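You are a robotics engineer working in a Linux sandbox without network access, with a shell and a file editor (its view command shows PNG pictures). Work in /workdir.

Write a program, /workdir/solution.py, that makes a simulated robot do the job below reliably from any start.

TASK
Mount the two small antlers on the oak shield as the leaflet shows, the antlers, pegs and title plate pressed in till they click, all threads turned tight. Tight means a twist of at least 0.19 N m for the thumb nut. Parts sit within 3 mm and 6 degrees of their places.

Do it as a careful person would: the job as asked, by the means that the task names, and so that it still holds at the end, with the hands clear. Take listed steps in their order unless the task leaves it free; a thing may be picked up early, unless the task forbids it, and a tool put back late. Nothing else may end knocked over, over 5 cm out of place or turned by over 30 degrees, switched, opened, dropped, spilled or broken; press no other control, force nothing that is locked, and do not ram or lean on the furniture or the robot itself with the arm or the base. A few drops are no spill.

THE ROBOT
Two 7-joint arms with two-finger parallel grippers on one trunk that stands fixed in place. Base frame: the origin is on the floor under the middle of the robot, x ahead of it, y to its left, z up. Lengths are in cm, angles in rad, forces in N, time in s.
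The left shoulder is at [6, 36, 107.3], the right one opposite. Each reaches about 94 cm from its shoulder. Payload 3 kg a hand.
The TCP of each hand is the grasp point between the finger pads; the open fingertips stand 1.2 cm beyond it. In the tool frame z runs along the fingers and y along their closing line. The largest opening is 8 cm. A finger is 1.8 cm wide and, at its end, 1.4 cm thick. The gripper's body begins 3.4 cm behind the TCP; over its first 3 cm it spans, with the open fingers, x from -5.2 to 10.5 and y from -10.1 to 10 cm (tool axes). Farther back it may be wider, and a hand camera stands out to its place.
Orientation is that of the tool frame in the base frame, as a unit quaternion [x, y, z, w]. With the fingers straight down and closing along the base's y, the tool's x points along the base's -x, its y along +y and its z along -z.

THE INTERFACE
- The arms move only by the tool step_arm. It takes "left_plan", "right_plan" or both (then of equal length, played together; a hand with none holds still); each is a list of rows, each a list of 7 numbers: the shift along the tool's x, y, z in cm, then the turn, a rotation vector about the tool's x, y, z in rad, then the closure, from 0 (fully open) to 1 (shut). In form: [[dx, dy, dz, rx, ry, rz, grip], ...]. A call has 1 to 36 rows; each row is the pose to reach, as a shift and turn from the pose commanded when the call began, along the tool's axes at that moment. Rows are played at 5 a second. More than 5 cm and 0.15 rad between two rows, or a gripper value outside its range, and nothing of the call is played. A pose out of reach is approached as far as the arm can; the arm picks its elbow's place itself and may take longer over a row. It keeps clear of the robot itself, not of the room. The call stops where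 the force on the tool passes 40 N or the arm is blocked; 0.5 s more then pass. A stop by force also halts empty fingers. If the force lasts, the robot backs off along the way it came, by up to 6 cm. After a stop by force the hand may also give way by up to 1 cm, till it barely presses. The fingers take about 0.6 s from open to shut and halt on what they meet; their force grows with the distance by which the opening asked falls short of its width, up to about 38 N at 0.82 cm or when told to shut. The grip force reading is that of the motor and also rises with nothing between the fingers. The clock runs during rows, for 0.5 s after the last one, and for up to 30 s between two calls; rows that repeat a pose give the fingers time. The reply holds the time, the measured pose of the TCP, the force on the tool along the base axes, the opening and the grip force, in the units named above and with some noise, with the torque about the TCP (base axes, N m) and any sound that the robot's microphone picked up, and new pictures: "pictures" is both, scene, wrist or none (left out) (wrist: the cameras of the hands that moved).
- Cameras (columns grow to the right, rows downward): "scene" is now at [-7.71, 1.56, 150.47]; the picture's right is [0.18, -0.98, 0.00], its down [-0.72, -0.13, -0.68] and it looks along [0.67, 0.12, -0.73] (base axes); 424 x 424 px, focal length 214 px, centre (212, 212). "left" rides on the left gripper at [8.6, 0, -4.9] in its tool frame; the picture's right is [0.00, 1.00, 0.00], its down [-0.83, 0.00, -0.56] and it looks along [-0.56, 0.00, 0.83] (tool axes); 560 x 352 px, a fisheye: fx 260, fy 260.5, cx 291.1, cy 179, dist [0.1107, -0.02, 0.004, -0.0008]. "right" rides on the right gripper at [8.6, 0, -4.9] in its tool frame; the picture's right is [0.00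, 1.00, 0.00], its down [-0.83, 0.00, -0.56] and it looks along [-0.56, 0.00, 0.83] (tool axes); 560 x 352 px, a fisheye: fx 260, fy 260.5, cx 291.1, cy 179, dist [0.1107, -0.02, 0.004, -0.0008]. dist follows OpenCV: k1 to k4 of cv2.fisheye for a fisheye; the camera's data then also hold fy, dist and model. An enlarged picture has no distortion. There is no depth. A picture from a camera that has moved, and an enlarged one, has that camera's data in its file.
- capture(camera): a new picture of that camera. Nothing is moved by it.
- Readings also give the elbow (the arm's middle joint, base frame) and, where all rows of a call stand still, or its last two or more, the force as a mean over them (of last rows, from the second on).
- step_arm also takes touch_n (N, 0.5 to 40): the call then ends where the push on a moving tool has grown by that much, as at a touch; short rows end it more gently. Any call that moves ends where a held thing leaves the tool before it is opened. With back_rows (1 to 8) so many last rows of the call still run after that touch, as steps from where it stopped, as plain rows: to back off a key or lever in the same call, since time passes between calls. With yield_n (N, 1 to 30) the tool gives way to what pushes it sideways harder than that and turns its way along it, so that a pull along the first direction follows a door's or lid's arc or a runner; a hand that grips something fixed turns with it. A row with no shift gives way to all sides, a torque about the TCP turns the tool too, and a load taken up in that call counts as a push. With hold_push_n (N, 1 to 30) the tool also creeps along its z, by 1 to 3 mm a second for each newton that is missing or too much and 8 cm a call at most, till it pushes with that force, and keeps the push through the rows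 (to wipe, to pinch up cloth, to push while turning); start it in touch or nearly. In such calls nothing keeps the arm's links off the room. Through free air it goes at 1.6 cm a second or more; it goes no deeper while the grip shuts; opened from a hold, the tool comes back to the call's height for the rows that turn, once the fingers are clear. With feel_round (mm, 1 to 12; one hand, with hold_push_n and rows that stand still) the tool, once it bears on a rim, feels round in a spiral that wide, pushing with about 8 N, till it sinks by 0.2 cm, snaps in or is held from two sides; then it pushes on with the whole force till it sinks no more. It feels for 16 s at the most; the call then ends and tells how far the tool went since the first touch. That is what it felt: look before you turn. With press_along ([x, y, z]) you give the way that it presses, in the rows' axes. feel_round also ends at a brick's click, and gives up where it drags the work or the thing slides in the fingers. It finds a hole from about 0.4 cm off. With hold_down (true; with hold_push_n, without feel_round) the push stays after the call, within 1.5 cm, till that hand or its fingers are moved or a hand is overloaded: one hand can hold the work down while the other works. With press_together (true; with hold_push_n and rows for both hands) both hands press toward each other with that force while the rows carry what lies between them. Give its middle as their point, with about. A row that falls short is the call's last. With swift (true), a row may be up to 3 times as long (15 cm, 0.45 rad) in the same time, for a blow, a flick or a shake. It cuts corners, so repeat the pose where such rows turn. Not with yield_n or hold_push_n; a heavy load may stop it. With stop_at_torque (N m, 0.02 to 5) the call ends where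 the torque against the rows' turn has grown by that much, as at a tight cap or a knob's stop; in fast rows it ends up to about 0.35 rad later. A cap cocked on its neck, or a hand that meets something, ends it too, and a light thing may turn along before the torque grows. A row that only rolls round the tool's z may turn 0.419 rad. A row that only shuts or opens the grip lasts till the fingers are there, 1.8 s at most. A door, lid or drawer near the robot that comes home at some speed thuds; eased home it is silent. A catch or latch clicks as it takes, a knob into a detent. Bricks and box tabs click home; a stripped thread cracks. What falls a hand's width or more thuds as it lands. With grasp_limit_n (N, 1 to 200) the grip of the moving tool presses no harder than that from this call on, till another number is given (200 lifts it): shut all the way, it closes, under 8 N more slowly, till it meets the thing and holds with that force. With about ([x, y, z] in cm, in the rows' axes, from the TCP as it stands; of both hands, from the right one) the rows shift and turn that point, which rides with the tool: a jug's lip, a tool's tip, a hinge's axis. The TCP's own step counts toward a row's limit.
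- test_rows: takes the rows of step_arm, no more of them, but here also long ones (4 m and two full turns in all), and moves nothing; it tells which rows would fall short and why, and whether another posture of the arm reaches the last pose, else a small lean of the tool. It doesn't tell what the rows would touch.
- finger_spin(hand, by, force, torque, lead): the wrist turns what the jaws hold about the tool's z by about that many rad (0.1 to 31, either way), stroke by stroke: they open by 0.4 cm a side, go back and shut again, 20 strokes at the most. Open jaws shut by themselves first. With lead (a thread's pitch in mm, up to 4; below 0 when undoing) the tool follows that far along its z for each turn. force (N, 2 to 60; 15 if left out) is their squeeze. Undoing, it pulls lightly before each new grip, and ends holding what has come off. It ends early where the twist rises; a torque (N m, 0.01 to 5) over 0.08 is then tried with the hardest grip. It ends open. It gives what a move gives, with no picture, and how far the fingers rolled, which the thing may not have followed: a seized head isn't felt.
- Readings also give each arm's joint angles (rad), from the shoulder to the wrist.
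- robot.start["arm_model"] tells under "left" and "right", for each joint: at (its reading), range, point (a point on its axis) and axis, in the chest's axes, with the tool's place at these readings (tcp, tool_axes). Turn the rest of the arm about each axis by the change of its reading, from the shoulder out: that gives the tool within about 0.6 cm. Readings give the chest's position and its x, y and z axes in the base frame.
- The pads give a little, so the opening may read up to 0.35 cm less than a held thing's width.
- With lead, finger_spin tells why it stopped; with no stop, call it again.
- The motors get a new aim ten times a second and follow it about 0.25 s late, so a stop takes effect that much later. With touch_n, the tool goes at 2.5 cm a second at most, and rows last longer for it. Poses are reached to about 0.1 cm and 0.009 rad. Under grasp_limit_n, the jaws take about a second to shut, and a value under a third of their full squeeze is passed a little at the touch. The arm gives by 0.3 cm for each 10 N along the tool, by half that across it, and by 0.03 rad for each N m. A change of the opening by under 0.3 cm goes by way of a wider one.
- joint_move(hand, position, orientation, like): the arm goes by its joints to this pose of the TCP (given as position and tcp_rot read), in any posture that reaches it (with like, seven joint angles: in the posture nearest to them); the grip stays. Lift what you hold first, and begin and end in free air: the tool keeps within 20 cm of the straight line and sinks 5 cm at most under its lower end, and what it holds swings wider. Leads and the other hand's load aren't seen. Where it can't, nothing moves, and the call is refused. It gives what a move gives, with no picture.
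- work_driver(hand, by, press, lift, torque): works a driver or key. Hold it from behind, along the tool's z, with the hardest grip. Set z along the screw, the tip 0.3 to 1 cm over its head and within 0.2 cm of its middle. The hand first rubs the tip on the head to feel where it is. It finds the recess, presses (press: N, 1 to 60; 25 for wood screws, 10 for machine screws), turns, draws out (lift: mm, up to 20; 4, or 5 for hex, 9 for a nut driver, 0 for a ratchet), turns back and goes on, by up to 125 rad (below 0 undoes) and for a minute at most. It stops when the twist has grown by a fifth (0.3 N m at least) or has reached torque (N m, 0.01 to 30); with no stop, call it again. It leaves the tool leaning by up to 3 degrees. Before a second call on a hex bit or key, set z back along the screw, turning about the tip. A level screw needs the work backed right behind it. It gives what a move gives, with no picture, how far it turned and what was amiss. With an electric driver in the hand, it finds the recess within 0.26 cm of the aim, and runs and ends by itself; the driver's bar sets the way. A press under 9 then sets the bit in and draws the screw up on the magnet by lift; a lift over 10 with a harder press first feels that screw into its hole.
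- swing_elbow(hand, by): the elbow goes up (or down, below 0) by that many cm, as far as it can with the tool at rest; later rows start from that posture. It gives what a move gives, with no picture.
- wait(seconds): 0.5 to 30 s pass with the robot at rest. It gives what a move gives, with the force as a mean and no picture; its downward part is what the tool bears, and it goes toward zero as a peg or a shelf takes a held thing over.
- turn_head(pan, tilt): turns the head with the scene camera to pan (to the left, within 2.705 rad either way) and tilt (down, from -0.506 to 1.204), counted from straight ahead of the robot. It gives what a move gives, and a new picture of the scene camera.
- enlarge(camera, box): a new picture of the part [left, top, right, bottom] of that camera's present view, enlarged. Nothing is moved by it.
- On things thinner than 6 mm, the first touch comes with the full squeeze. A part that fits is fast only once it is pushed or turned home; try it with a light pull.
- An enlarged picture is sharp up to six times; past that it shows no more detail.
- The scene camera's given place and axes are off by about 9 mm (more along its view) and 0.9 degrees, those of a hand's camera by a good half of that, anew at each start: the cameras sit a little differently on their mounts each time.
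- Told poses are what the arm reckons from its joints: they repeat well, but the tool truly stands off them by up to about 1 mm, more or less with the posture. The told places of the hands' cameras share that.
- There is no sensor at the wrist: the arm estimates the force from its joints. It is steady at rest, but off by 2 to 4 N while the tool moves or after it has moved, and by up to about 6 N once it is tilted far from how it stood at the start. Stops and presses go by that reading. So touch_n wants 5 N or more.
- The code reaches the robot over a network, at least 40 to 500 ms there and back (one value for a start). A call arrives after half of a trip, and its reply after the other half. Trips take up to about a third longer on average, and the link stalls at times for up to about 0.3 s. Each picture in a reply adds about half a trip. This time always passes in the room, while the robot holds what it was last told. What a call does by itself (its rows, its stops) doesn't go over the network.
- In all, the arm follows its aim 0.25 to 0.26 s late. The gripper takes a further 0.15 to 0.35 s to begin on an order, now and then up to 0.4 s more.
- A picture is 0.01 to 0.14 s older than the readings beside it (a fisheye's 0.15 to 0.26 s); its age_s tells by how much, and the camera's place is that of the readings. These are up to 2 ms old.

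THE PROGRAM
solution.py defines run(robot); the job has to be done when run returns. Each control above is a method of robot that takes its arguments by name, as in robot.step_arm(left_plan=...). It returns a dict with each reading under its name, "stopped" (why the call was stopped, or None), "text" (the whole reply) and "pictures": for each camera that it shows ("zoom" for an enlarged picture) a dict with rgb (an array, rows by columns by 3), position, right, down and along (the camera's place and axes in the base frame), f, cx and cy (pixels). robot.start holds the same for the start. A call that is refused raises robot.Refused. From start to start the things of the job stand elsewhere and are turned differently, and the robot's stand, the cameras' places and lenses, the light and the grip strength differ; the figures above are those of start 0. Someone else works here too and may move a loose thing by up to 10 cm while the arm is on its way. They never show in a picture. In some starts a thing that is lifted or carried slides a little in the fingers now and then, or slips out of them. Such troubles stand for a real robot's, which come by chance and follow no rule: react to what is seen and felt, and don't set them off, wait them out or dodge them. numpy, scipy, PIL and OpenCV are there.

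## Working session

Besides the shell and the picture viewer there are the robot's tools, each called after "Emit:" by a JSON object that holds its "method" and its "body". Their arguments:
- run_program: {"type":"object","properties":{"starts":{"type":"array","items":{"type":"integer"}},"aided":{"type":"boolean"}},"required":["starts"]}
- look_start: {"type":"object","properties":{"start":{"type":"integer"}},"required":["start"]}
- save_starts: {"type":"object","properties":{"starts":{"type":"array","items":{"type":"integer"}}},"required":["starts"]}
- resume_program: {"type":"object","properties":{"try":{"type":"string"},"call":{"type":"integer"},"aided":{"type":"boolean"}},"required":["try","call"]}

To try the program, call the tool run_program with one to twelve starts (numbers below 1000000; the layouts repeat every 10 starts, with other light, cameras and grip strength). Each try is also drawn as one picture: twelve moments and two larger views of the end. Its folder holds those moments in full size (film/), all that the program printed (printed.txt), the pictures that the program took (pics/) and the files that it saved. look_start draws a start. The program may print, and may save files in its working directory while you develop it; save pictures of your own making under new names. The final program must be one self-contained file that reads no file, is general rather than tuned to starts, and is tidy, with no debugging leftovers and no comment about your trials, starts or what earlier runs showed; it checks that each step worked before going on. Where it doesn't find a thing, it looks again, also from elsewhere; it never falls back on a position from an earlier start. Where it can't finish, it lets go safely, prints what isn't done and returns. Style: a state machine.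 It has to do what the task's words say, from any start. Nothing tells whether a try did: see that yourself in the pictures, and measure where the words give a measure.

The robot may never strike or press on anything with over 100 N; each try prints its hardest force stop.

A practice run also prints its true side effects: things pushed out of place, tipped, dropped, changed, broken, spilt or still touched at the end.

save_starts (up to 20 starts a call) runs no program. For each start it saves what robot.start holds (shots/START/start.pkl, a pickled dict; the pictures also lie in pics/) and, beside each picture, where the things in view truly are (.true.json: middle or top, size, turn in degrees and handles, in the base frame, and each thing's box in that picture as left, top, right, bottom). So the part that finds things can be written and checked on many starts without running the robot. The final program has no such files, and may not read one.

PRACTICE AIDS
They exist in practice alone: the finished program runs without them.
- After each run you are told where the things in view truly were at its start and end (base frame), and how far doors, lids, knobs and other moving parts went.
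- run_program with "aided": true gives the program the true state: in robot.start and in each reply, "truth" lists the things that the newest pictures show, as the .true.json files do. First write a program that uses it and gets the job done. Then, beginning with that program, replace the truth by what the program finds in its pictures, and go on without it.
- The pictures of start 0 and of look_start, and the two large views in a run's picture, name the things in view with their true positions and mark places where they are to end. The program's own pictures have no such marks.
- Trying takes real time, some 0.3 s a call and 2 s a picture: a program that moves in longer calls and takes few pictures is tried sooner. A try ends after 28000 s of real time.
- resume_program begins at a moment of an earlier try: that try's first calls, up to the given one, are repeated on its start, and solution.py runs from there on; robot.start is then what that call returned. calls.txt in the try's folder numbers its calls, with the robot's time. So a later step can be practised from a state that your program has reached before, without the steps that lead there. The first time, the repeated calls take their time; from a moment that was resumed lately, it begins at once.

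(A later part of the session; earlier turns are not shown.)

```bash
cd /workdir; cat dev/s5_plan.py
```

```text
# ---------------------------------------------------------------- grasps and room

FINGER_BOXES = np.array([((-0.9, 0.0, -0.6), (0.9, 1.4, 1.2)), ((-1.05, 0.6, -1.3), (1.05, 2.0, -0.6)),
                         ((-1.05, 1.1, -3.4), (1.05, 2.6, -1.3))])
BODY_BOXES = np.array([((-2.0, -10.1, -4.2), (2.0, 10.1, -3.4)), ((-2.8, -10.1, -10.5), (2.8, 10.1, -4.2)),
                       ((-5.2, -1.8, -11.0), (-2.8, 1.8, -4.2)), ((2.8, -2.0, -11.0), (7.5, 2.0, -5.5)),
                       ((7.5, -1.5, -11.0), (11.0, 1.5, -4.4)), ((-4.4, -4.4, -21.0), (4.4, 4.4, -11.0))])
SPARE = 1.1         # how much wider than a thing the fingers open round it


def skin(boxes, step):
    """Points on the front faces and on the upright sides of boxes."""
    points = []
    for low, high in boxes:
        counts = np.ceil((high - low) / [step, step, 2 * step]).astype(int) + 1
        p = np.stack(np.meshgrid(*map(np.linspace, low, high, counts)), -1).reshape(-1, 3)
        points.append(p[(p[:, :2] == low[:2]).any(1) | (p == high).any(1)])
    return np.vstack(points)


FINGER_SKIN, BODY_SKIN = skin(FINGER_BOXES, 0.75), skin(BODY_BOXES, 2.0)
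WRIST_SKIN = np.vstack([level(circle(5.4, n=16)[1:8], z) for z in np.linspace(-8, 8, 7)])


def finger_skin(widths, spare):
    """Points on both fingers for each of the widths, the fingers being anywhere up to spare wider."""
    opening = widths[:, None] + np.minimum(spare, 8 - widths)[:, None] * (FINGER_SKIN[:, 1] > 0.7)
    finger = FINGER_SKIN + opening[..., None] * [0, 0.5, 0]
    return np.concatenate([finger, finger * [1, -1, 1]], 1)


def hands_clear(first, second, slack=0.0):
    """Whether two hands, each a grasp and its width, can both come, open and go without touching each other."""
    def distance(points, boxes):
        return norm(np.maximum(np.maximum(boxes[:, :1] - points, points - boxes[:, 1:]), 0), axis=2).min()

    for back, ((A, a), (B, b)) in product((0.0, 1.5, 3.5, 6.0), ((first, second), (second, first))):
        T = inv(A) @ backed(B, back)
        tips, body = apply(T, finger_skin(np.array([b]), SPARE)[0]), apply(T, BODY_SKIN)
        folded = np.c_[tips[:, 0], np.abs(tips[:, 1]) - a / 2, tips[:, 2]]
        if (distance(folded, FINGER_BOXES + [[0, 0, 0], [0, SPARE / 2, 0]]) < 0.35 - slack
                or distance(tips, BODY_BOXES) < 1.0 - 2 * slack or distance(body, BODY_BOXES) < 2.5 - 4 * slack):
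            return False
    return True


class Grasps:
    """Tool poses in a thing's frame, each with the width between the fingers and a cost."""

    def __init__(self, poses, widths, costs):
        self.poses, self.widths, self.costs = np.array(poses), np.array(widths), np.array(costs, float)

    def best(self, count, costs, more=0.0):
        """Those with the least sum of costs and more, if that is finite; costs become theirs."""
        order = np.argsort(costs + more, kind='stable')
        order = order[np.isfinite(costs + more)[order]][:count]
        return Grasps(self.poses[order], self.widths[order], costs[order])


def pinches(shape, places):
    """All ways to pinch a shape at places of (middle, closing line, width, depths along the fingers, cost).

    A grasp costs more if the shape comes so near to the camera that it fills the picture.
    """
    turns, rows = np.array([rot(y=a) @ rot(z=b) for a in np.radians(np.arange(0, 360, 5)) for b in (0, np.pi)]), []
    for middle, line, width, depths, cost in places:
        R = swing(np.array([0.0, 1.0, 0.0]), unit(line)) @ DOWN @ turns
        x, y, z = np.moveaxis((shape.body - middle) @ R, -1, 0)
        inside = [(np.abs(x) < high[0] + 0.1) & (np.abs(y) > width / 2 + low[1] + 0.35)
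                  & (np.abs(y) < width / 2 + high[1] + 0.7) for low, high in FINGER_BOXES]
        inside += [(x > low[0] - 0.5) & (x < high[0] + 0.5) & (np.abs(y) < high[1] + 0.6) for low, high in BODY_BOXES]
        fronts = np.r_[FINGER_BOXES[:, 1, 2], BODY_BOXES[:, 1, 2] + 0.4]
        least = np.max([front - np.where(mask, z, np.inf).min(1) for mask, front in zip(inside, fronts)], 0)
        blinding = np.interp(norm(np.stack([x, y, z], -1) - MOUNT[:3, 3], axis=-1).min(1), [3.5, 7.5], [6.0, 0.0])
        rows += [(frame(middle - depth * turn[:, 2], turn), width, cost + 0.8 * (depth - depths[0]) + more)
                 for depth in depths for turn, more in zip(R[least <= depth], blinding[least <= depth])]
    return Grasps(*zip(*rows))


def round_beam(side, stations, depths):
    """Places round an antler's beam, at stations of (number of the knot, cost)."""
    spline = CubicSpline(np.arange(len(BEAM)), np.array(BEAM) * [side, 1, 1, 1])
    return [(spline(s)[:3], swing(UP, unit(spline(s, 1)[:3])) @ line, 2 * spline(s)[3], depths, cost)
            for s, cost in stations for line in level(circle(1, n=36)[:18], 0)]


class Part:
    """How a kind of part is held and mounted."""

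    def __init__(self, seats, squeeze, entry, drop, ending, places, top=None, handles=None):
        self.seats = [flat(x, y, FACE + z) for x, y, z in seats]
        self.squeeze = squeeze      # the fingers' force
        self.entry = entry          # its height over its seat when it begins to go on or in
        self.drop = drop            # the greatest height over its seat at which it may be let go
        self.ending = ending        # 'rest', 'screw' or 'click'
        self.places = places        # where it is pinched to be mounted
        self.handles = handles or places    # where it is pinched to be moved about
        self.top = top              # where fingers press on it: their height and their opening


def across(height, width, depths, line=(0, 1, 0), cost=0.0):
    return [(height * UP, np.array(line, float), width, depths, cost)]


def on_mount(offsets, z):
    return [(x, STUDS[0][1], z) for x, _ in offsets]


def antler(side, boss):
    places = round_beam(side, ((1.5, 0.0), (1.75, 0.1), (2.0, 0.6), (2.4, 1.8)), (0.0, 0.3, 0.55))
    handles = round_beam(side, ((1.5, 0.3), (2.0, 0.2), (2.5, 0.2), (3.0, 0.4), (3.5, 1.0), (5.0, 6.0)),
                         (0.1, 0.4, 0.65))
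    handles += [place for line in ((1, 0, 0), (0, 1, 0)) for place in across(-1.1, 2 * TENON[0], (0.2, 0.5), line)]
    return Part(on_mount([boss], 4.05), 200, TENON[1], 0.0, 'click', places, handles=handles)


PARTS = {       # in the leaflet's order
    'pad': Part(on_mount([(0, 0)], 0.0), 12, 5.0, 0.5, 'rest', across(0.25, 6.0, (0.55, 0.8, 1.05)), (0.5, 0.0)),
    'block': Part(on_mount([(0, 0)], 0.5), 35, 4.5, 0.3, 'rest',
                  across(1.2, 5.0, (0.45, 0.85, 1.25))
                  + [((x, 0, 1.2), (0, 1, 0), 5.0, (0.45, 0.85), 4.0) for x in (-3.0, 3.0)], (2.4, 0.0),
                  [((x, 0, 1.2), line, width, (0.0, 0.45, 0.85, 1.25), 0.4 * abs(x)) for x in (-4.6, 0, 4.6)
                   for line, width in (((0, 1, 0), 5.0), (UP, 2.4))]),
    'cover': Part(on_mount([(0, 0)], 2.9), 12, 2.1, 0.35, 'rest', across(0.2, 5.0, (0.65, 0.9, 1.1)), (0.4, 0.0)),
    'washer': Part(on_mount(STUDS, 3.3), 15, 1.7, 0.7, 'rest', across(0.2, 2.5, (0.55, 0.8, 1.1)), (0.4, 1.0)),
    'nut': Part(on_mount(STUDS, 3.7 + THREAD), 20, 0.7, 0.1, 'screw', across(1.15, 2.4, (0.45, 0.7, 0.95))),
    'collar': Part(on_mount(BOSSES, 3.3), 20, 0.75, 0.35, 'rest', across(0.3, 3.5, (0.65, 1.0)), (0.6, 2.5)),
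    'plate': Part([(0, 0, -1.2)], 30, 1.2, 0.7, 'click',
                  across(1.45, 7.2, (0.7, 1.05), (1, 0, 0)) + across(1.45, 2.4, (0.45, 0.7, 1.05))
                  + [((x, 0, 1.45), (0, 1, 0), 2.4, (0.7, 1.05), 1.2) for x in (-2.2, 2.2)], (1.7, 0.0)),
    'peg': Part([(x, y, -1.2) for x, y in PEG_HOLES], 200, 1.2, 0.0, 'click', across(5.0, 2.35, (0.1, 0.4, 0.8))
                + across(3.2, 1.3, (0.0, 0.4, 0.7), cost=4.0), (5.8, 0.0)),
    'forked antler': antler(-1, BOSSES[0]),
    'three-point antler': antler(1, BOSSES[1]),
}


@lru_cache(None)
def grasps_of(kind, mounting):
    return pinches(SHAPES[kind], PARTS[kind].places if mounting else PARTS[kind].handles)


class Room:
    """A map of how high things stand over the table, the leaflet's stand at its back included."""
    LOW, HIGH, STEP = np.array([30.0, -60.0]), np.array([125.0, 100.0]), 0.2

    def __init__(self, covers, back, floor=0.0, shunned=()):
        xy, self.shunned = grid(self.LOW, self.HIGH, self.STEP), shunned
        self.maps = {0: (TABLE + np.clip(2.7 * (xy[..., 0] - back), floor, 45)).astype(np.float32)}
        for shape, T in covers:
            body = apply(T, shape.body)
            (a, b), (c, d) = self.cells(body.min(0) - 0.5), self.cells(body.max(0) + 0.5)
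            patch = self.maps[0][a:c, b:d]
            patch[:] = np.maximum(patch, shape.heights(T, xy[a:c, b:d].reshape(-1, 2))[1].reshape(patch.shape))

    def cells(self, points):
        return np.rint((np.clip(points[..., :2], self.LOW, self.HIGH - 0.5) - self.LOW) / self.STEP).astype(np.int32)

    def lift(self, points, margin):
        """How far rows of points have to rise to be over all that stands within margin of them."""
        if margin not in self.maps:
            size = 2 * int(round(margin / self.STEP)) + 1
            self.maps[margin] = cv2.dilate(self.maps[0], cv2.getStructuringElement(cv2.MORPH_ELLIPSE, (size, size)))
        cells = self.cells(points)
        return (self.maps[margin][cells[..., 0], cells[..., 1]] - points[..., 2]).max(-1)

    def hand_lifts(self, arm, hands, widths, spare, margins):
        """The same for a hand in each pose and for each margin, its fingers anywhere up to spare wider."""
        turned, at = hands[:, :3, :3].transpose(0, 2, 1), hands[:, None, :3, 3]
        tips = finger_skin(widths, spare) @ turned + at
        middle, axis = arm.wrist(hands)
        wrist = WRIST_SKIN @ np.stack([unit(np.cross(axis, UP)), np.cross(axis, unit(np.cross(axis, UP))), axis], 1)
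        body = np.concatenate([BODY_SKIN @ turned + at, wrist + middle[:, None]], 1)
        return np.array([np.maximum(self.lift(tips, m) + 0.04, self.lift(body, m + 0.6) + m + 0.1) for m in margins])


BARE = Room([], np.inf)


class Options:
    """What it costs an arm to hold a thing in each of some poses by each of some grasps."""

    def __init__(self, arm, room, poses, grasps, spare=SPARE, drop=0.0):
        self.arm, self.poses, self.grasps = arm, poses, grasps
        self.hands = np.array(poses)[:, None] @ grasps.poses
        self.costs, self.lifts = arm.strain(self.hands), np.zeros(self.hands.shape[:2])
        for T in room.shunned:
            S = inv(T) @ self.hands
            self.costs += 2.0 * (norm(S[..., :3, 3], axis=-1) < 3) * (np.minimum(abs(S[..., 1, 1]), S[..., 2, 2]) > 0.9)
        ok = np.isfinite(self.costs)
        if ok.any():
            lifts = room.hand_lifts(arm, self.hands[ok], grasps.widths[np.nonzero(ok)[1]], spare, (0.2, 0.6, 1.2))
            lifts = np.maximum(lifts, 0)
            costs = np.where(lifts <= drop, lifts + [[1.5], [0.3], [0.0]], np.inf)
            self.costs[ok] += costs.min(0)
            self.lifts[ok] = np.take_along_axis(lifts, costs.argmin(0)[None], 0)[0]

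    def onward(self, count):
        """The cheapest grasps, with the cost of this stage added to theirs."""
        return self.grasps.best(count, self.grasps.costs + self.costs.min(0))

    def best(self):
        """The least cost, with the indices of its pose and its grasp."""
        total = self.costs + self.grasps.costs
        if not total.size:
            return np.inf, 0, 0
        i, k = np.unravel_index(np.argmin(total), total.shape)
        return total[i, k], i, k


# ---------------------------------------------------------------- plans

NEAR = 78.6         # an upright tool works well up to this far from its shoulder
RELAY = 1.5         # the cost of setting a thing down and picking it up again
HANDOVER = 6.0      # the cost of passing it from hand to hand


class Plan:
    """An arm takes a thing by a grasp and brings it to its seat, or else to the pose spot.

    There it sets it down, or holds it out for the other arm; then is that arm with the grasps it could go on with.
    """

    def __init__(self, cost, arm, grasp, width, spot=None, then=None):
        self.cost, self.arm, self.grasp, self.width, self.spot, self.then = cost, arm, grasp, width, spot, then


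def holdable(shape, T):
    """The poses from which a shape's grasps are counted: a round one can be taken from any side."""
    return [T] if shape.turns else shape.alike(T)


def seatings(kind, T):
    """The poses in which a part is rightly in the seat T."""
    return [T] if kind in READERS else SHAPES[kind].alike(T)


def cheapest(plans):
    return min((plan for plan in plans if plan and np.isfinite(plan.cost)), key=lambda plan: plan.cost, default=None)


def first_holds(arms, room, kind, T, mounting):
    """For each arm that can pick up the part at T, the grasps by which it can."""
    poses, grasps = holdable(SHAPES[kind], T), grasps_of(kind, mounting)
    return usable((arm, Options(arm, room, poses, grasps).onward(1500)) for arm in arms)


def usable(holds):
    return [(arm, grasps) for arm, grasps in holds if len(grasps.costs)]


def risk(shape, up):
    """What it costs to lay a thing down with its direction up on top."""
    return next((cost for own, cost in zip(shape.ups, shape.risks) if np.allclose(own, up)), 1.0)


def resting_ups(shape):
    """The directions that can point up when a thing is laid down from a grasp, the safest first."""
    ups = [np.array(up, float) for up in shape.ups if np.isfinite(risk(shape, up))]
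    ups += [up * [-1, 1, 1] for up in ups if up[0] and not shape.turns]
    return sorted(ups, key=lambda up: risk(shape, up))


def table_costs(arm, shape, up, grasps):
    """What each grasp costs on a thing that lies handy on a bare table, with its direction up on top."""
    poses = [flat(*(arm.shoulder[:2] + [58, 0]), TABLE, yaw) @ shape.resting(up) for yaw in (0, np.pi)]
    return Options(arm, BARE, poses, grasps).costs.min(0)


def plan_direct(picks, room, kind, seat):
    plans = []
    for arm, grasps in picks:
        cost, _, k = Options(arm, room, seatings(kind, seat), grasps, 0.7, PARTS[kind].drop).best()
        if np.isfinite(cost):
            plans.append(Plan(cost, arm, grasps.poses[k], grasps.widths[k]))
    return cheapest(plans)


def free_spots(room, table, shape, up, arms, start):
    """Lists of poses in which a shape can lie free on the table, each at one place, the handiest first."""
    rest = shape.resting(up)
    rest = shifted(rest, -apply(rest, [0, 0, 0]) * [1, 1, 0])
    foot = spread(apply(rest, shape.body), 150) * [1, 1, 0]
    xy = grid(table[0] + 4, table[1] - 4, 2.5).reshape(-1, 2)
    cost = 0.02 * norm(xy - start[:2, 3], axis=1)
    cost += sum(0.2 * np.maximum(norm(xy - arm.shoulder[:2], axis=1) - NEAR + 3, 0) for arm in arms)
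    cost += 0.6 * (room.lift(level(xy, TABLE)[:, None], 4.0) > 0.1)
    for x, y in xy[np.argsort(cost)]:
        poses = [flat(x, y, TABLE, yaw) for yaw in np.arange(24) * np.pi / 12]
        feet = np.array([apply(T, foot) for T in poses])
        inside = ((feet[..., :2] > table[0] + 2) & (feet[..., :2] < table[1] - 2)).all((1, 2))
        poses = [T @ rest for T, free in zip(poses, inside & (room.lift(feet, 1.6) < 0.1)) if free]
        if poses:
            yield poses


def plan_relay(picks, room, table, kind, T, up, goals=()):
    """The best way to set a thing down with its direction up on top, to be picked up again as one of the goals asks."""
    def fitting(holds):
        return usable((arm, grasps.best(50, grasps.costs, table_costs(arm, shape, up, grasps)))
                      for arm, grasps in holds)

    shape, plans = SHAPES[kind], []
    spun = not shape.turns and not up[0]
    for (arm, grasps), (taker, onward) in product(fitting(picks), fitting(goals) if goals else [(None, None)]):
        found = len(plans)
        for poses in islice(free_spots(room, table, shape, up, {arm, taker or arm}, T), 120):
            put = Options(arm, room, poses, grasps, SPARE, 0.15)
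            if taker and np.isfinite(put.best()[0]):
                then = (Options(taker, room, poses, onward).costs + onward.costs).min(1, keepdims=True)
                put.costs += then.min() if spun else then
            cost, i, k = put.best()
            if np.isfinite(cost):
                cost += RELAY + 0.02 * gap(T, poses[i])[0] + risk(shape, up)
                plans.append(Plan(cost, arm, grasps.poses[k], grasps.widths[k], poses[i]))
                if len(plans) == found + 12:
                    break
    return cheapest(plans)


def plan_down(picks, room, table, kind, T):
    """The best way to set a thing down anywhere: as it can rest, or else so that it has little to fall."""
    shape = SHAPES[kind]
    ups = sorted((rot(z=2.4 * k) @ rot(y=np.arccos(1 - k / 40))[:, 2] for k in range(81)),
                 key=lambda up: apply(shape.resting(up), shape.body)[:, 2].mean())
    return (cheapest(plan_relay(picks, room, table, kind, T, up) for up in resting_ups(shape))
            or next(filter(None, (plan_relay(picks, room, table, kind, T, up) for up in ups)), None))


def meetings(room, table, shape, givers, takers, count=60):
    """Poses over the table in which two hands, each an arm, grasp and width, can hold a thing; by their costs."""
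    (giver, first, _), (taker, second, _) = givers, takers
    middle = (first[:3, 3] + second[:3, 3]) / 2
    level_ = frame(R=swing(unit(first[:3, 2] - second[:3, 2]), np.array([0.0, taker.sign, 0.0]))) @ flat(*-middle)
    turns = np.array([twist([0, 0, 0, dip, 0, yaw]) @ twist([0, 0, 0, 0, roll, 0]) @ level_ for dip in (0, 0.3, -0.3)
                      for yaw in (0, 0.4, -0.4) for roll in np.arange(24) * np.pi / 12])
    places = np.array([flat(table[0, 0] + x, y, TABLE + 8) for x, y in ((10, -8), (14, 0), (10, 8))])
    poses = (places[:, None] @ turns).reshape(-1, 4, 4)
    costs = giver.strain(poses @ first, 1.7) + taker.strain(poses @ second, 1.7)
    best = np.argsort(costs)[:count]
    poses, costs = poses[best], costs[best]
    lifts = [room.lift(np.array([apply(T, shape.body) for T in poses]), 2.0)]
    lifts += [room.hand_lifts(arm, poses @ backed(grasp, back), np.full(len(poses), width), 3.0, (1.6,))[0]
              for arm, grasp, width in (givers, takers) for back in (0.0, 12.0)]
    lifts = np.max(lifts, 0) + 1.8
    costs = costs + 0.25 * lifts
    return [(costs[k], shifted(poses[k], lifts[k] * UP)) for k in np.argsort(costs)]


def pairings(shape, holds, onward):
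    """Pairs of grasps by which two hands can hold a shape at once, the best first.

    Gives the cost, the index of the one among holds, and the other with its width.
    """
    holds_, onward = holds.poses[:600], onward.best(300, onward.costs)
    turns = np.array([np.eye(4)] if shape.turns else shape.alike(np.eye(4))[::2])
    seconds = (turns[:, None] @ onward.poses).reshape(-1, 4, 4)
    index = np.tile(np.arange(len(onward.costs)), len(turns))
    facing = np.interp(holds_[:, :3, 2] @ seconds[:, :3, 2].T, [-0.6, -0.2, 0.2, 0.5], [0, 0.5, 4, 99])
    costs = holds.costs[:600, None] + onward.costs[index] + facing + HANDOVER
    order = np.argsort(costs, None)[:np.count_nonzero(costs < 50)]
    order = np.r_[order[:300], order[np.sort(spread(np.arange(300, len(order)), 2500))]]
    for i, k in zip(*np.unravel_index(order, costs.shape)):
        second = seconds[k], onward.widths[index[k]]
        if hands_clear((holds.poses[i], holds.widths[i]), second):
            yield costs[i, k], i, second


def plan_handover(picks, room, table, kind, goals):
    """The best way for one hand to take a thing and hand it to the other as one of the goals asks."""
    shape, plans = SHAPES[kind], []
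    for (giver, holds), (taker, onward) in product(picks, goals):
        for cost, i, second in islice(pairings(shape, holds, onward), 12 * (giver is not taker)):
            first = holds.poses[i], holds.widths[i]
            more, spot = meetings(room, table, shape, (giver, *first), (taker, *second))[0]
            plans.append(Plan(cost + 0.15 * more, giver, *first, spot, (taker, onward)))
    return cheapest(plans)


def step_back(arms, kind, goals):
    """For each arm, the grasps from which a relay or a handover leads to one of the goals."""
    shape, handles, earlier = SHAPES[kind], grasps_of(kind, False), []
    ups = resting_ups(shape)
    rests = [risk(shape, up) + min((table_costs(arm, shape, up, onward) + onward.costs).min() for arm, onward in goals)
             for up in ups]
    for arm in arms:
        lying_costs = [table_costs(arm, shape, up, handles) for up in ups]
        costs = handles.costs + RELAY + np.min([put + rest for put, rest in zip(lying_costs, rests)], 0)
        for more, onward in product([0.0, *lying_costs], [onward for taker, onward in goals if taker is not arm]):
            order = np.argsort(handles.costs + more, kind='stable')
            for cost, i, _ in islice(pairings(shape, handles.best(600, handles.costs, more), onward), 60):
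                costs[order[i]] = min(costs[order[i]], cost)
        earlier.append((arm, handles.best(len(costs), costs)))
    return usable(earlier)


def plan_part(arms, room, table, kind, T, seat, held=None):
    """How to bring the part at T to its seat, or a step nearer to it; None if no arm can."""
    mounting = grasps_of(kind, True)
    if held:
        picks, off = [held], norm(mounting.poses[:, :3, 3] - held[1].poses[0, :3, 3], axis=1).min()
        best = plan_direct(picks, room, kind, seat) if off < 0.8 else None
    else:
        picks = first_holds(arms, room, kind, T, False)
        best = plan_direct(first_holds(arms, room, kind, T, True), room, kind, seat)
    goals = usable((arm, Options(arm, room, seatings(kind, seat), mounting, 0.7, PARTS[kind].drop).onward(300))
                   for arm in arms)
    goals = sorted(goals, key=lambda goal: goal[1].costs[0])[:1]
    for steps, enough in enumerate((5.0, 12.0, 20.0)):
        if best and (best.cost < enough or held) or not picks:
            break
        goals = step_back(arms, kind, goals) if steps and goals else goals
        for up in resting_ups(SHAPES[kind]) if goals else ():
            if not best or best.cost > 4.5:
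                best = cheapest([best, plan_relay(picks, room, table, kind, T, up, goals)])
        if not best or best.cost > HANDOVER + 3:
            best = cheapest([best, plan_handover(picks, room, table, kind, goals)])
        if held and not best and not steps:
            best = plan_relay(picks, room, table, kind, T, resting_ups(SHAPES[kind])[0])
    return best


def plan_drag(arms, room, table, kind, T):
    """An arm, the pose in which its shut fingers press on a part at T, and the way to draw the part into the open."""
    shape, ways = SHAPES[kind], []
    body, own = spread(apply(T, shape.body), 300), Room([(shape, T)], np.inf)
    allowed = max(room.lift(body, 0.2), 0) + 0.1
    for step in level(circle(1.0, n=16), 0):
        for n in range(1, 7):
            there = body + n * step
            outside = (there[:, :2] < table[0] + 1).any() or (there[:, 1] > table[1, 1] - 1).any()
            if outside or room.lift(there, 0.2) > allowed:
                break
            if n % 2 == 0:
                holds = first_holds(arms, room, kind, shifted(T, n * step), False)
                count = sum(len(grasps.costs) for _, grasps in holds)
                far = min(norm(there.mean(0) - arm.shoulder) for arm in arms)
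                ways.append((0.1 * n + 0.2 * max(far - NEAR, 0) - np.log(1 + count), n * step))
    leans = [(0, 0, 0), *level(circle(0.35, n=6), 0), *level(circle(0.65, n=12), 0), *level(circle(0.9, n=12), 0)]
    tips = np.array([backed(hand_pose(top[:3], yaw, lean), 1.2) for top in spread(shape.stencil(T)[0], 12)
                     for yaw in np.arange(12) * np.pi / 6 for lean in leans])
    lifts = own.hand_lifts(arms[0], tips, np.zeros(len(tips)), 0.0, (0.2,))[0]
    tips[:, 2, 3] += lifts
    aside = norm((tips[:, :3, 3] + 1.2 * tips[:, :3, 2] - body.mean(0))[:, :2], axis=1)
    costs = np.where(lifts < 1.0, 0.6 * aside + abs(lifts), np.inf)
    tips = Grasps(tips, np.zeros(len(tips)), costs).best(len(tips), costs)
    for _, shift in sorted(ways, key=lambda way: way[0]):
        costs = [Options(arm, room, [frame(t * shift) for t in (0, 0.25, 0.5, 1)], tips, 0.0).costs.max(0) + tips.costs
                 for arm in arms]
        if np.isfinite(costs).any():
            i, k = np.unravel_index(np.argmin(costs), np.shape(costs))
            return arms[i], tips.poses[k], shift
    raise Trouble(f'no hand can get at the {kind}')


def overreach(arm, shield):
    """How much farther than is good the studs stand from the arm's shoulder."""
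    return np.maximum(norm(apply(shield, level(STUDS, 0))[:, :2] - arm.shoulder[:2], axis=1) - NEAR, 0)


def plan_draw(arm, shield, fixed, loose):
    """The stud to draw the shield nearer by, the way to draw it, and the poses that the shield passes."""
    foot, options = SHAPES['shield'].body * [1, 1, 0], []
    for stud in level(STUDS, 6.3):
        toward = unit((arm.shoulder - apply(shield, stud)) * [1, 1, 0])
        for step in (0.5 * rot(z=angle) @ toward for angle in np.linspace(-0.8, 0.8, 9)):
            way, blocked = [shield], False
            for n in range(1, 25):
                at = apply(way[-1], stud)
                r = (at - apply(way[-1], [0, 1.2, 0]))[:2]
                turn = (r[0] * step[1] - r[1] * step[0]) / (55 + r @ r)
                way.append(flat(*(at + step), turn) @ flat(*-at) @ way[-1])
                if fixed.lift(apply(way[-1], foot), 0.6) > 0.1:
                    break
                blocked |= loose.lift(apply(way[-1], foot), 1.0) > 0.1
                shift, turn = gap(shield, way[-1])
                cost = overreach(arm, way[-1]).sum() + 0.1 * shift + 0.5 * turn + 0.02 * n + 0.7 * blocked
                options.append((cost, stud, n * step, list(way)))
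    if not options:
        raise Trouble('the shield is hemmed in')
    return min(options, key=lambda option: option[0])[1:]
```

```bash
cd /workdir; cat dev/s7_job.py
```

```text
# ---------------------------------------------------------------- the job

SNUG = 0.25         # N m; a nut needs 0.19
TIGHT = 0.5         # N m; more than the hardest grip passes on, as the wrist reads twists only roughly
DIP = 0.24          # rad; how far an antler leans while it feels for its socket
TRIES = 20          # plans for each part

# How far a held thing is looked for along and about the tool's axes, and how far off it is expected to be
FLAT_HOLD = (0.2, 0.1, 0.1, 0.0, 0.04, 0.0), (0.3, 0.08, 0.1, 0.02, 0.1, 0.02)
FLAT_SLIP = (1.2, 0.0, 1.2, 0.0, 0.5, 0.0), (1.2, 0.3, 0.4, 0.08, 0.4, 0.08)
BENT_HOLD = (0.1, 0.1, 0.1, 0.04, 0.08, 0.04), (0.1, 0.08, 0.1, 0.04, 0.06, 0.04)
BENT_SLIP = (0.5, 0.0, 0.5, 0.12, 0.45, 0.12), (0.3, 0.1, 0.3, 0.1, 0.4, 0.1)
BENT_SWING = (0.3, 0.0, 0.3, 0.1, 0.1, 0.1), (0.3, 0.1, 0.3, 0.15, 0.2, 0.15)
SLIDES = list(product((0.0, -0.4, 0.4), (0.0, -0.4, 0.4), (0.0, -0.15, 0.15, -0.3, 0.3)))
SWINGS = list(product((0.0, 0.6), (-1.7, -1.4, -1.1, -0.8, -0.5, 0.5, 0.8, 1.1, 1.4, 1.7)))


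class Job:
    """The state machine. Each state is a method that gives the next state, or None at the end."""

    def __init__(self, robot):
        self.robot, self.bench = robot, Bench(robot)
        self.steps = [(kind, seat) for kind, part in PARTS.items() for seat in part.seats]
        self.tries = 0
        self.surveyed = False
        self.thing = self.plan = None
        self.arm = self.bench.arms[0]
        self.taken = None           # the tool's pose in the held thing's frame, as it was grasped or last slid
        self.seen = False           # whether the last picture showed how the held thing sits
        self.failed = None          # the state in which something went wrong since the last grasp
        self.retried = False        # whether the held thing has had a second try

    def run(self):
        state = self.survey
        while state:
            try:
                state = state()
            except (Trouble, self.robot.Refused) as trouble:
                print(f'{state.__name__}: {trouble}')
                self.failed, self.tries = state, self.tries + 1
                state = None if state == self.finish else self.recover if self.tries < TRIES else self.finish

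    @property
    def part(self):
        return PARTS[self.steps[0][0]]

    @property
    def seat(self):
        return self.bench.shield.pose @ self.steps[0][1]

    def height(self):
        return (self.thing.pose - self.seat)[2, 3]

    def astray(self, thing, seat):
        """How far the thing's lower end is from standing straight over the seat."""
        return thing.shape.apart(thing.pose, shifted(seat, (thing.pose - seat)[2, 3] * UP), 0.7)

    def seated(self, thing):
        """Whether the thing is on or in its seat, if perhaps not all the way."""
        return self.astray(thing, self.seat) < 0.6 and (thing.pose - self.seat)[2, 3] < self.part.entry - 0.2

    # deciding

    def survey(self):
        self.bench.survey(0.5 * self.tries)
        self.surveyed, self.tries = True, 0
        return self.choose

    def find_missing(self):
        """Looks for all that is missing, and tells whether the next step can be taken."""
        bench = self.bench
        for thing in [bench.shield] + bench.loose():
            if not thing.known and thing is not self.arm.load and not bench.search(thing):
                print(f'the {thing.kind} is nowhere to be seen')
                if thing is bench.shield or thing.kind == self.steps[0][0]:
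                    return False
        return True

    def choose(self):
        bench = self.bench
        if not self.steps or self.tries >= TRIES or not self.find_missing():
            return self.finish
        kind = self.steps[0][0]
        screwing = any(kind == 'nut' for kind, _ in self.steps)
        if overreach(bench.arms[0], bench.shield.pose).max() > (0.6 if screwing else 3.0):
            return self.draw
        things = [thing for thing in bench.loose() if thing.kind == kind]
        for thing in things:
            if self.seated(thing) and (self.failed != self.check or self.part.ending == 'screw' or self.arm.clicked):
                self.thing = thing
                return self.check
        for thing in things:
            bench.study(thing)
        plans = [(self.route(thing), thing) for thing in things]
        if any(plan for plan, _ in plans):
            self.plan, self.thing = min((pair for pair in plans if pair[0]), key=lambda pair: pair[0].cost)
            return self.pick
        self.tries += 1
        for thing in things:
            others = [other for other in bench.loose() if other.known and other is not thing]
            for other in sorted(others, key=lambda other: norm(other.middle - thing.middle) - other.shape.radius)[:2]:
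                if self.route(thing, other) and self.plan_aside(other, [(other.shape, other.pose)]):
                    return self.pick
        self.thing = things[self.tries % len(things)]
        return self.drag

    def route(self, thing, *absent, held=None):
        """A plan for the next step of the thing toward its seat, as if the things absent were not there."""
        bench = self.bench
        return plan_part(bench.arms, bench.room(thing, *absent), bench.table, thing.kind, thing.pose, self.seat, held)

    def plan_aside(self, thing, barred):
        """Plans to move a thing to a free spot outside the (shape, pose) pairs barred; tells whether it can be."""
        bench = self.bench
        picks = first_holds(bench.arms, bench.room(thing), thing.kind, thing.pose, False)
        room = Room(bench.covers() + barred, bench.table[1, 0])
        self.thing, self.plan = thing, plan_down(picks, room, bench.table, thing.kind, thing.pose)
        return self.plan is not None

    def draw(self):
        """Draws the shield nearer by a stud, so that an upright hand reaches the nuts."""
        bench, shield = self.bench, self.bench.shield
        arm = self.arm = bench.arms[0]
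        self.tries += 1
        stud, shift, way = plan_draw(arm, shield.pose, bench.room(shield, *bench.mounted(), *bench.loose()),
                                     bench.room(shield, *bench.mounted()))
        swept = [(shield.shape, T) for T in way[::-2]]
        track = Room(swept, np.inf)
        for thing in bench.loose():
            if thing.known and track.lift(level(apply(thing.pose, thing.shape.body)[:, :2], TABLE), 1.0) > 0.1:
                if self.plan_aside(thing, swept):
                    return self.pick
        nuts = [part for part in bench.mounted() if part.kind == 'nut' and norm(part.seat[:2, 3] - stud[:2]) < 1]
        places = [(stud, line, 2.4 if nuts else 0.6, (0.0, 0.4, 0.8), 0.0) for line in level(circle(1, n=24)[:12], 0)]
        ends = [Options(arm, bench.room(shield, *nuts), [T], pinches(shield.shape, places), 2.0)
                for T in (shield.pose, shifted(shield.pose, shift))]
        ends[0].costs += ends[1].costs
        cost, _, k = ends[0].best()
        if not np.isfinite(cost):
            raise Trouble('the shield is out of reach')
        self.thing, grasps = shield, ends[0].grasps
        if self.reach_for(grasps.poses[k], grasps.widths[k] + 2.0):
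            arm.jaws(0.0, 30)
            arm.go(shifted(arm.pose, shift), pace=0.4, touch_n=15)
            bench.put(shield, way[-1])
            self.let_go(arm)
            shield.known = bench.locate(shield, arm.look())
        return self.choose

    def drag(self):
        """Draws a part that no hand can take into the open, with the fingertips pressed lightly onto it."""
        bench, thing = self.bench, self.thing
        arm, hand, shift = plan_drag(bench.arms, bench.room(thing), bench.table, thing.kind, thing.pose)
        self.arm = arm
        arm.jaws(0.0)
        bench.travel(arm, shifted(hand, 1.0 * UP))
        arm.go(shifted(hand, -0.8 * UP), pace=0.15, touch_n=5)
        way = [shifted(arm.pose, t * shift) for t in np.linspace(0, 1, 2 + int(4 * norm(shift)))]
        arm.bear(4.0, [arm.pose] * 3 + way)
        arm.go(shifted(arm.pose, 5.0 * UP))
        thing.pose, thing.known = shifted(thing.pose, shift), False
        return self.choose

    # fetching

    def reach_for(self, grasp, opening):
        """Brings the open fingers round the thing, looking on the way; tells whether it lay where it was thought to."""
        bench, arm, thing, planned = self.bench, self.arm, self.thing, self.thing.pose
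        arm.aim_jaws(opening)
        bench.travel(arm, backed(planned @ grasp, 9.0))
        for back in (3.5, 0.0, None):
            view, others = arm.look(), [other for other in bench.loose() if other.known]
            thing.known = bench.locate(thing, view) if back else bench.locate(thing, view, 0.45, 0.05)
            if thing.known and back and not self.tries:
                bench.recheck(view, thing.middle, thing)
            turned = thing.known and thing.read(view)
            if turned or gap(planned @ grasp, thing.pose @ grasp)[0] > 0.6 or not all(
                    other.known for other in (thing, *others)):
                arm.go(backed(planned @ grasp, 9.0))
                bench.shunned += [planned @ grasp] * (self.tries > 1)
                self.tries += 1
                return False
            if back is not None or gap(arm.pose, thing.pose @ grasp)[0] > 0.12:
                self.creep(arm, backed(thing.pose @ grasp, back or 0.0), 0.3 if back else 0.08)
        return True

    def creep(self, arm, goal, within):
        """Moves the hand a short way through free air, and stops at a touch."""
        for _ in range(3):
            arm.go(goal, pace=0.5, touch_n=8)
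            if gap(arm.pose, goal)[0] < within:
                return
        if gap(arm.pose, goal)[0] > 0.3:
            raise Trouble('the hand is held up')

    def pick(self):
        thing, plan = self.thing, self.plan
        arm = self.arm = plan.arm
        options = Options(arm, self.bench.room(thing), holdable(thing.shape, thing.pose),
                          Grasps([plan.grasp], [plan.width], [0]))
        thing.pose = options.poses[options.best()[1]]
        if not self.reach_for(plan.grasp, plan.width + SPARE):
            return self.choose
        self.close_on(arm, thing.pose, plan)
        self.failed, self.retried = None, False
        if thing.kind == self.steps[0][0] and self.seated(thing):
            self.lift_off()
        return self.onward()

    def close_on(self, arm, T, plan):
        """Shuts the arm's fingers on the thing, which stands at T, and goes over to that plan."""
        thing = self.thing
        arm.jaws(0.0, PARTS[thing.kind].squeeze)
        if not -0.55 < arm.width - plan.width < 0.35:
            raise Trouble(f'the fingers did not close on the {thing.kind} as they should')
        off = (inv(arm.pose) @ T @ plan.grasp)[1, 3]
        arm.hold(thing, shifted(T, -off * arm.pose[:3, 1]))
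        self.arm, self.plan, self.taken, self.seen, arm.clicked = arm, plan, arm.grasp, True, False

    @property
    def hold(self):
        return self.arm, Grasps([self.arm.grasp], [self.plan.width], [0])

    def onward(self):
        """The state in which the plan goes on, once the thing is in the hand."""
        return self.hand_over if self.plan.then else self.insert if self.plan.spot is None else self.set_down

    def carry(self, goal):
        """Brings the held thing to the pose goal, and gives a picture by which its place in the hand is known."""
        self.bench.travel(self.arm, goal @ self.arm.grasp)
        return self.eye_load()

    def eye_load(self):
        """Measures how the thing sits between the fingers, where it may have slid; gives the picture."""
        def tried(freedom, x=0.0, z=0.0, turn=0.0, step=0.12):
            return self.bench.match(thing, moved(taken, pivot, [x, 0, z, 0, turn, 0]), [view], *freedom, step, pivot)

        arm, thing, view = self.arm, self.thing, self.arm.look()
        if not arm.load or arm.width < self.plan.width - 0.8:
            arm.load = None
            raise Trouble(f'the {thing.kind} has left the hand')
        view.load, pivot, taken = (), backed(arm.pose, -0.55), arm.pose @ inv(self.taken)
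        bent = 'antler' in thing.kind
        hold, slip, swung = (BENT_HOLD, BENT_SLIP, BENT_SWING) if bent else (FLAT_HOLD, FLAT_SLIP, FLAT_SLIP)
        best = tried(hold, step=0.1)
        if best.match < (0.88 if bent else 0.7):
            fits = [(0.15, tried(slip))]
            fits += [(0.03 + 0.1 * norm([x, z, 3 * turn]), tried(hold, x, z, turn, 0.1))
                     for x, z, turn in SLIDES if bent]
            if max(one.match for _, one in fits) < (0.8 if bent else 0.7):
                swings = [tried(swung, 0.0, z, turn) for z, turn in SWINGS if bent or not z]
                fits += [(0.15, one) for one in swings if one.seen > 0.3]
            doubt, slid = max(fits, key=lambda entry: entry[1].match - entry[0])
            if slid.match - doubt > best.match:
                best, self.taken = slid, inv(slid.pose) @ arm.pose
        self.seen = best.match > (0.55 if bent else 0.45)
        if self.seen:
            thing.pose = best.pose
            if thing.read(view) or not bent or best.match > 0.9 and best.seen > 0.5:
                self.taken = inv(thing.pose) @ arm.pose
            arm.hold(thing, thing.pose)
        view.load = [(thing.shape, inv(arm.grasp))]
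        return view

    def let_go(self, arm, back=9.0):
        """Opens the fingers a little, so that the thing settles, then as far as there is room; and backs off."""
        room, width = self.bench.room(self.thing), np.array([min(arm.width, 8.0)])
        free = [spare for spare in (SPARE, 1.4) if room.hand_lifts(arm, arm.pose[None], width, spare, (0.2,)) <= 0]
        arm.load = None
        for spare in (0.5, max(free, default=0.8)):
            arm.jaws(width.item() + spare)
        arm.go(backed(arm.pose, 2.0), backed(arm.pose, back), pace=1.5)

    def meet(self, taker, onward):
        """Holds the thing out where the taker gets at it by one of the grasps onward; gives the taker's plan."""
        bench, (giver, hold), barred = self.bench, self.hold, []
        shape, first = self.thing.shape, (giver.grasp, self.plan.width)
        for _, _, second in islice(pairings(shape, hold, onward), 12):
            for cost, T in meetings(bench.airspace(), bench.table, shape, (giver, *first), (taker, *second), 250):
                hands = {giver: T @ first[0], taker: T @ second[0]}
                if not np.isfinite(cost) or any(gap(hands[arm], hand)[1] < 0.35 for arm, hand in barred):
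                    continue
                if not giver.reaches(hands[giver]):
                    barred.append((giver, hands[giver]))
                elif not taker.reaches(backed(hands[taker], 14.0), hands[taker]):
                    barred.append((taker, hands[taker]))
                else:
                    bench.cruise(giver, hands[giver])
                    return Plan(cost, taker, *second, T)
< truncated lines 292-295 >
... goes on."""
        bench, giver, thing, (taker, onward) = self.bench, self.arm, self.thing, self.plan.then
        self.tries += 1
        self.carry(shifted(thing.pose, bench.lifts(giver, bench.airspace(), giver.pose[None]).clip(0) * UP))
        for _ in range(3):
            giver.limber_up()
            then = self.meet(taker, onward)
            self.eye_load()
            T = min(thing.shape.alike(thing.pose), key=lambda T: gap(T, then.spot)[1])
            if self.seen and hands_clear((inv(T) @ giver.pose, self.plan.width), (then.grasp, then.width), 0.15):
                break
        else:
            raise Trouble(f'the other hand cannot get at the {thing.kind}')
        taker.aim_jaws(then.width + SPARE)
        bench.cruise(taker, backed(T @ then.grasp, 14.0))
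        try:
            for back, within in ((3.0, 0.3), (0.0, 0.08)):
                self.creep(taker, backed(T @ then.grasp, back), within)
            self.close_on(taker, T, then)
        except Trouble:
            self.let_go(taker, 14.0)
            raise
        self.let_go(giver, 14.0)
        return self.go_on

    def go_on(self):
        """Plans anew for a thing that is in the hand."""
        thing = self.thing
        self.eye_load()
        plan = self.seen and thing.kind == self.steps[0][0] and self.route(thing, held=self.hold)
        if not plan:
            raise Trouble(f'as it is held, the {thing.kind} gets no nearer to its place')
        if thing.kind in READERS and thing.legible < 1.5 and plan.spot is None:
            plan = plan_relay([self.hold], self.bench.room(), self.bench.table, thing.kind, thing.pose, UP) or plan
        self.plan = plan
        return self.onward()

    def set_down(self):
        """Lays the held thing on a free spot of the table, for a new grasp."""
        arm, thing, spot = self.arm, self.thing, self.plan.spot
        view = self.carry(shifted(spot, (2.5 if self.seen else 2.5 + thing.shape.radius) * UP))
        self.bench.recheck(view, thing.middle, thing)
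        if gap(thing.pose, spot)[1] > 2.5:
            spot = spot @ flat(0, 0, 0, np.pi)
        hand = spot @ arm.grasp
        if self.seen:
            arm.settle(shifted(hand, 1.0 * UP))
        for _ in range(3):
            touched = arm.go(shifted(hand, -0.3 * UP), pace=0.12, touch_n=5)['stopped']
            if not touched or arm.pose[2, 3] < hand[2, 3] - 0.1:
                break
        thing.pose = spot
        self.let_go(arm)
        thing.known = self.bench.locate(thing, arm.look())
        self.tries += 1
        return self.choose

    # mounting

    def seating(self, loyalty):
        """The held part's pose in its seat that suits the hand, and how high over it the fingers must stop."""
        thing, seat = self.thing, self.seat
        if not thing.shape.turns:
            seat = frame(seat[:3, 3], swing(thing.pose[:3, 2], UP) @ thing.pose[:3, :3])
        arm, hold = self.hold
        options = Options(arm, self.bench.room(), seatings(thing.kind, seat), hold, 0.7, self.part.drop + 0.25)
        options.costs += [[loyalty * gap(T, thing.pose)[1]] for T in options.poses]
        cost, i, _ = options.best()
        if not np.isfinite(cost):
            raise Trouble(f'as it is held, the {thing.kind} does not go to its place')
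        return options.poses[i], min(options.lifts[i, 0], self.part.drop)

    def see_shield(self, view):
        """Measures the shield anew, and tells whether the view showed it; if not, it is looked for."""
        if self.bench.locate(self.bench.shield, view):
            return True
        if not self.bench.search(self.bench.shield):
            raise Trouble('the shield is nowhere to be seen')
        return False

    def line_up(self, view, yaw):
        """Brings the held part just over its seat, turned by yaw; gives that seat and the height at which to let go."""
        arm, thing = self.arm, self.thing
        for _ in range(6):
            if not self.seen:
                raise Trouble(f'the {thing.kind} is not in the hand as it was')
            seat, lift = self.seating(2.0 * self.see_shield(view))
            over = seat @ flat(0, 0, self.part.entry + 0.45, yaw)
            shift, turn = gap(thing.pose, over)
            if shift > 2.0 or turn > 0.25:
                view = self.carry(shifted(over, 0.5 * UP))
                continue
            near = self.astray(thing, seat) < 0.4
            arm.settle(over @ arm.grasp)
            if near:
                return seat, lift
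            view = self.eye_load()
        raise Trouble(f'the {thing.kind} cannot be brought over its place')

    def lower(self, lift):
        """Lowers the part to lift over its seat, feeling for the way if it bears on the rim."""
        arm, felt = self.arm, False
        for _ in range(3):
            if arm.clicked or not arm.load or self.height() < lift + 0.12:
                return
            if arm.go(shifted(arm.pose, (lift - self.height()) * UP), pace=0.25, touch_n=6)['stopped'] and arm.load:
                if self.height() > self.part.entry - 0.35 and not felt:
                    felt = True
                    if 'antler' in self.thing.kind:
                        self.edge_in()
                    else:
                        self.feel_in(lift)
                elif self.part.ending == 'click':
                    return

    def feel_in(self, lift):
        """Feels round for the way in, in a spiral."""
        arm = self.arm
        arm.bear(8.0, [arm.pose] * 3, feel_round=3.0)
        if self.part.ending == 'rest' and self.height() < lift + 0.12:
            arm.go(shifted(arm.pose, 0.1 * UP))

    def edge_in(self):
        """Dips a corner of the tenon into the socket, draws it to the socket's corner, and rights it there.

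        In a spiral the antler would turn between the fingers and give way.
        """
        def hand(along, tilt, up):
            return shifted(tip @ frame(R=rot(*(tilt * np.cross(out, UP)))) @ inv(tip) @ start, along * out + up * UP)

        arm, thing, start = self.arm, self.thing, self.arm.pose
        tip = frame(apply(thing.pose, -TENON[1] * UP))
        out = unit(thing.pose[:3, :3] @ (np.sign(thing.shape.middle) * [1, 1, 0]))
        arm.go(hand(0.0, 0.0, 0.4), hand(0.4, DIP, 0.4))
        arm.go(hand(0.4, DIP, -0.4), pace=0.12, touch_n=5)
        up = (arm.pose - hand(0.4, DIP, 0.0))[2, 3]
        arm.bear(5.0, [hand(along, DIP, up) for along in np.linspace(0.4, -0.25, 10)]
                 + [hand(-0.25 * t, DIP * t, up) for t in np.linspace(1, 0, 9)])

    def insert(self):
        arm, part, thing = self.arm, self.part, self.thing
        view = self.carry(shifted(self.seating(0.0)[0], (part.entry + 1.0) * UP))
        for yaw in (0.0, 0.0, 0.015, -0.015, 0.0):
            seat, lift = self.line_up(view, yaw)
            for stage in [part.entry - 0.9, lift] if part.entry > 3 else [lift]:
                self.lower(stage)
                if arm.clicked:
                    return self.release
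                self.bench.locate(self.bench.shield, self.eye_load())
                limit = part.entry - 0.35 if part.ending == 'click' else stage + 0.35
                if (self.height() > limit or self.astray(thing, frame(self.seat[:3, 3], seat[:3, :3])) > 0.6
                        or stage > lift and tilt_of(thing.pose) > 0.05):
                    break
            else:
                return self.push_home if part.ending == 'click' else self.release
            view = self.lift_off()
        raise Trouble(f'the {thing.kind} does not go into its place')

    def lift_off(self):
        """Takes the held part off its seat, and gives a picture. One on the studs is levelled first, or it jams."""
        arm, thing, start, long = self.arm, self.thing, self.arm.pose, self.part.entry > 2
        if long and self.seen and 0.03 < tilt_of(thing.pose) < 0.5:
            arm.go(lying(thing.pose, thing.pose[2, 3] + STUDS[1][0] * abs(thing.pose[2, 0])) @ arm.grasp, pace=0.15)
        arm.go(shifted(arm.pose, max(self.part.entry + 1.0 - self.height(), 0.7) * UP), pace=1.0)
        view = self.eye_load()
        if long and not self.bench.locate(self.bench.shield, view):
            arm.go(start, pace=0.25, touch_n=6)
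            self.let_go(arm)
            self.bench.shield.known = False
            raise Trouble(f'the shield has come along with the {thing.kind}')
        return view

    def push_home(self):
        """Pushes harder and harder, with a slight rocking, till the part clicks."""
        arm = self.arm
        for force, sway in ((10, 0.0), (16, 0.0), (16, 0.15), (24, 0.15), (30, 0.0)):
            if arm.load and not arm.clicked:
                arm.bear(force, [shifted(arm.pose, step) for step in level(circle(sway, n=6), 0)] + [arm.pose] * 2)
        if arm.load and not arm.clicked and not self.part.top:
            raise Trouble(f'the {self.thing.kind} does not click')
        return self.release

    def release(self):
        self.let_go(self.arm)
        return self.check

    def misfit(self):
        """How far over its seat the part is at its highest, or None if it is not on the way to it."""
        bench, thing, arm = self.bench, self.thing, self.arm
        near = [arm.look()] if gap(arm.pose, self.seat)[0] < 18 else []
        for view in chain(near, bench.circle_round(arm, self.seat[:3, 3], 20.0, (1.5, -1.5, 0.0))):
            if self.see_shield(view):
                seat = min(thing.shape.alike(self.seat), key=lambda T: gap(T, thing.pose)[1])
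                fits = [bench.match(thing, shifted(seat, up * UP), [view], [0, 0, up, 0, tilt, 0],
                                    [0.06, 0.06, 0.5, 0.03, 0.05, 0.02], 0.1, shifted(seat, up * UP))
                        for up, tilt in ((0, 0), (self.part.entry / 2, 0.1))]
                best = fits[1] if fits[1].match > fits[0].match + 0.06 else fits[0]
                if best.match > 0.5:
                    thing.pose = best.pose
                    thing.read(view)
                    if thing.kind in READERS and gap(thing.pose, self.seat)[1] > 2:
                        return None
                    return (apply(best.pose, thing.shape.body) - apply(seat, thing.shape.body))[:, 2].max()
        return None

    def check(self):
        """Looks whether the part is in its seat, and presses on it with the fingertips if it stands proud."""
        part = self.part
        for presses in range(3):
            proud = self.misfit()
            if proud is None:
                raise Trouble(f'the {self.thing.kind} is not in its place')
            if part.ending == 'screw' and proud < 0.45:
                return self.screw
            if proud < (0.35 if part.ending == 'rest' else 0.6 if self.arm.clicked else -np.inf):
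                return self.done
            if presses < 2 and part.top:
                self.press(proud, 10 if part.ending == 'rest' else 25 + 8 * presses)
        raise Trouble(f'the {self.thing.kind} does not sit right')

    def press(self, proud, force):
        arm, (height, opening) = self.arm, self.part.top
        tips = [hand_pose(height * UP, yaw) @ twist([0, 0, 0, 0, lean, 0]) @ flat(np.clip(4 * lean, -0.8, 0.8), 0, -1.2)
                for yaw in np.arange(12) * np.pi / 6 for lean in np.arange(-0.6, 0.7, 0.15)]
        options = Options(arm, self.bench.room(self.thing), [self.seat],
                          Grasps(tips, [opening] * len(tips), [0] * len(tips)), 0.0)
        cost, _, k = options.best()
        if not np.isfinite(cost):
            raise Trouble(f'there is no room to press on the {self.thing.kind}')
        arm.jaws(opening)
        self.bench.travel(arm, shifted(options.hands[0, k], (proud + 1.0) * UP))
        arm.go(shifted(options.hands[0, k], -(0.3 + 0.04 * force) * UP), pace=0.15, touch_n=force)
        arm.go(backed(arm.pose, 9.0))
        arm.jaws(5.0)

    def screw(self):
        """Spins the nut down with an upright hand, centred anew each time, and tightens it with the hardest grip."""
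        bench, snug = self.bench, False
        arm = self.arm = bench.arms[0]
        for n in range(8):
            point = apply(self.seat, 1.4 * UP)
            hand = hand_pose(point, arm.bearing(point, -UP))
            arm.aim_jaws(3.6)
            if gap(arm.pose, hand)[0] > 1.5:
                self.thing.pose = self.seat
                bench.travel(arm, backed(hand, 3.0))
            if not self.see_shield(arm.look()):
                continue
            self.creep(arm, frame(apply(self.seat, 1.4 * UP), hand[:3, :3]), 0.08)
            if not snug:
                snug = arm.spin(15.0, 20 if n < 3 else 60, SNUG)
                continue
            arm.spin(2.0, 60, TIGHT)
            arm.go(backed(arm.pose, 9.0))
            proud = self.misfit()
            if proud is not None and proud < 0.2 - THREAD:
                return self.done
            snug = False
        raise Trouble('the nut does not come tight')

    def done(self):
        kind, seat = self.steps.pop(0)
        self.thing.seat = shifted(seat, -THREAD * UP) if kind == 'nut' else seat
        self.thing.known, self.bench.shunned = True, []
        self.bench.put(self.bench.shield, self.bench.shield.pose)
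        self.thing, self.failed, self.tries, self.arm.clicked = None, None, 0, False
        return self.choose

    # when things go wrong

    def recover(self):
        """Tries again with what is still held, or lays it down; else backs off and counts the thing as missing."""
        bench, arm, thing = self.bench, self.arm, self.thing
        if not self.surveyed:
            self.tries += 4
            return self.survey
        bench.shunned.append(arm.pose)
        mounting = self.failed in (self.insert, self.push_home)
        if mounting and (arm.clicked or not arm.load and self.astray(thing, self.seat) < 1.0):
            return self.release
        if arm.load:
            self.find_missing()
            if self.seen and not self.retried and self.failed != self.go_on:
                self.retried = True
                return self.go_on
            plan = plan_down([self.hold], bench.room(), bench.table, thing.kind, thing.pose)
            if plan:
                self.plan = plan
                return self.set_down
            self.lay_down()
        else:
            self.let_go(arm)
        if thing:
            thing.known = False
        return self.choose

    def lay_down(self):
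        """Lowers the held thing where it is till it touches, and lets go."""
        arm = self.arm
        arm.go(shifted(arm.pose, (TABLE - arm.pose[2, 3]) * UP), pace=0.5, touch_n=6)
        self.let_go(arm)

    def finish(self):
        left = [kind for kind, _ in self.steps]
        print('not mounted: ' + ', '.join(left) if left else 'all parts are mounted')
        if self.arm.load:
            self.lay_down()
        for arm in self.bench.arms:
            self.bench.park(arm)
        return None


def run(robot):
    Job(robot).run()
```

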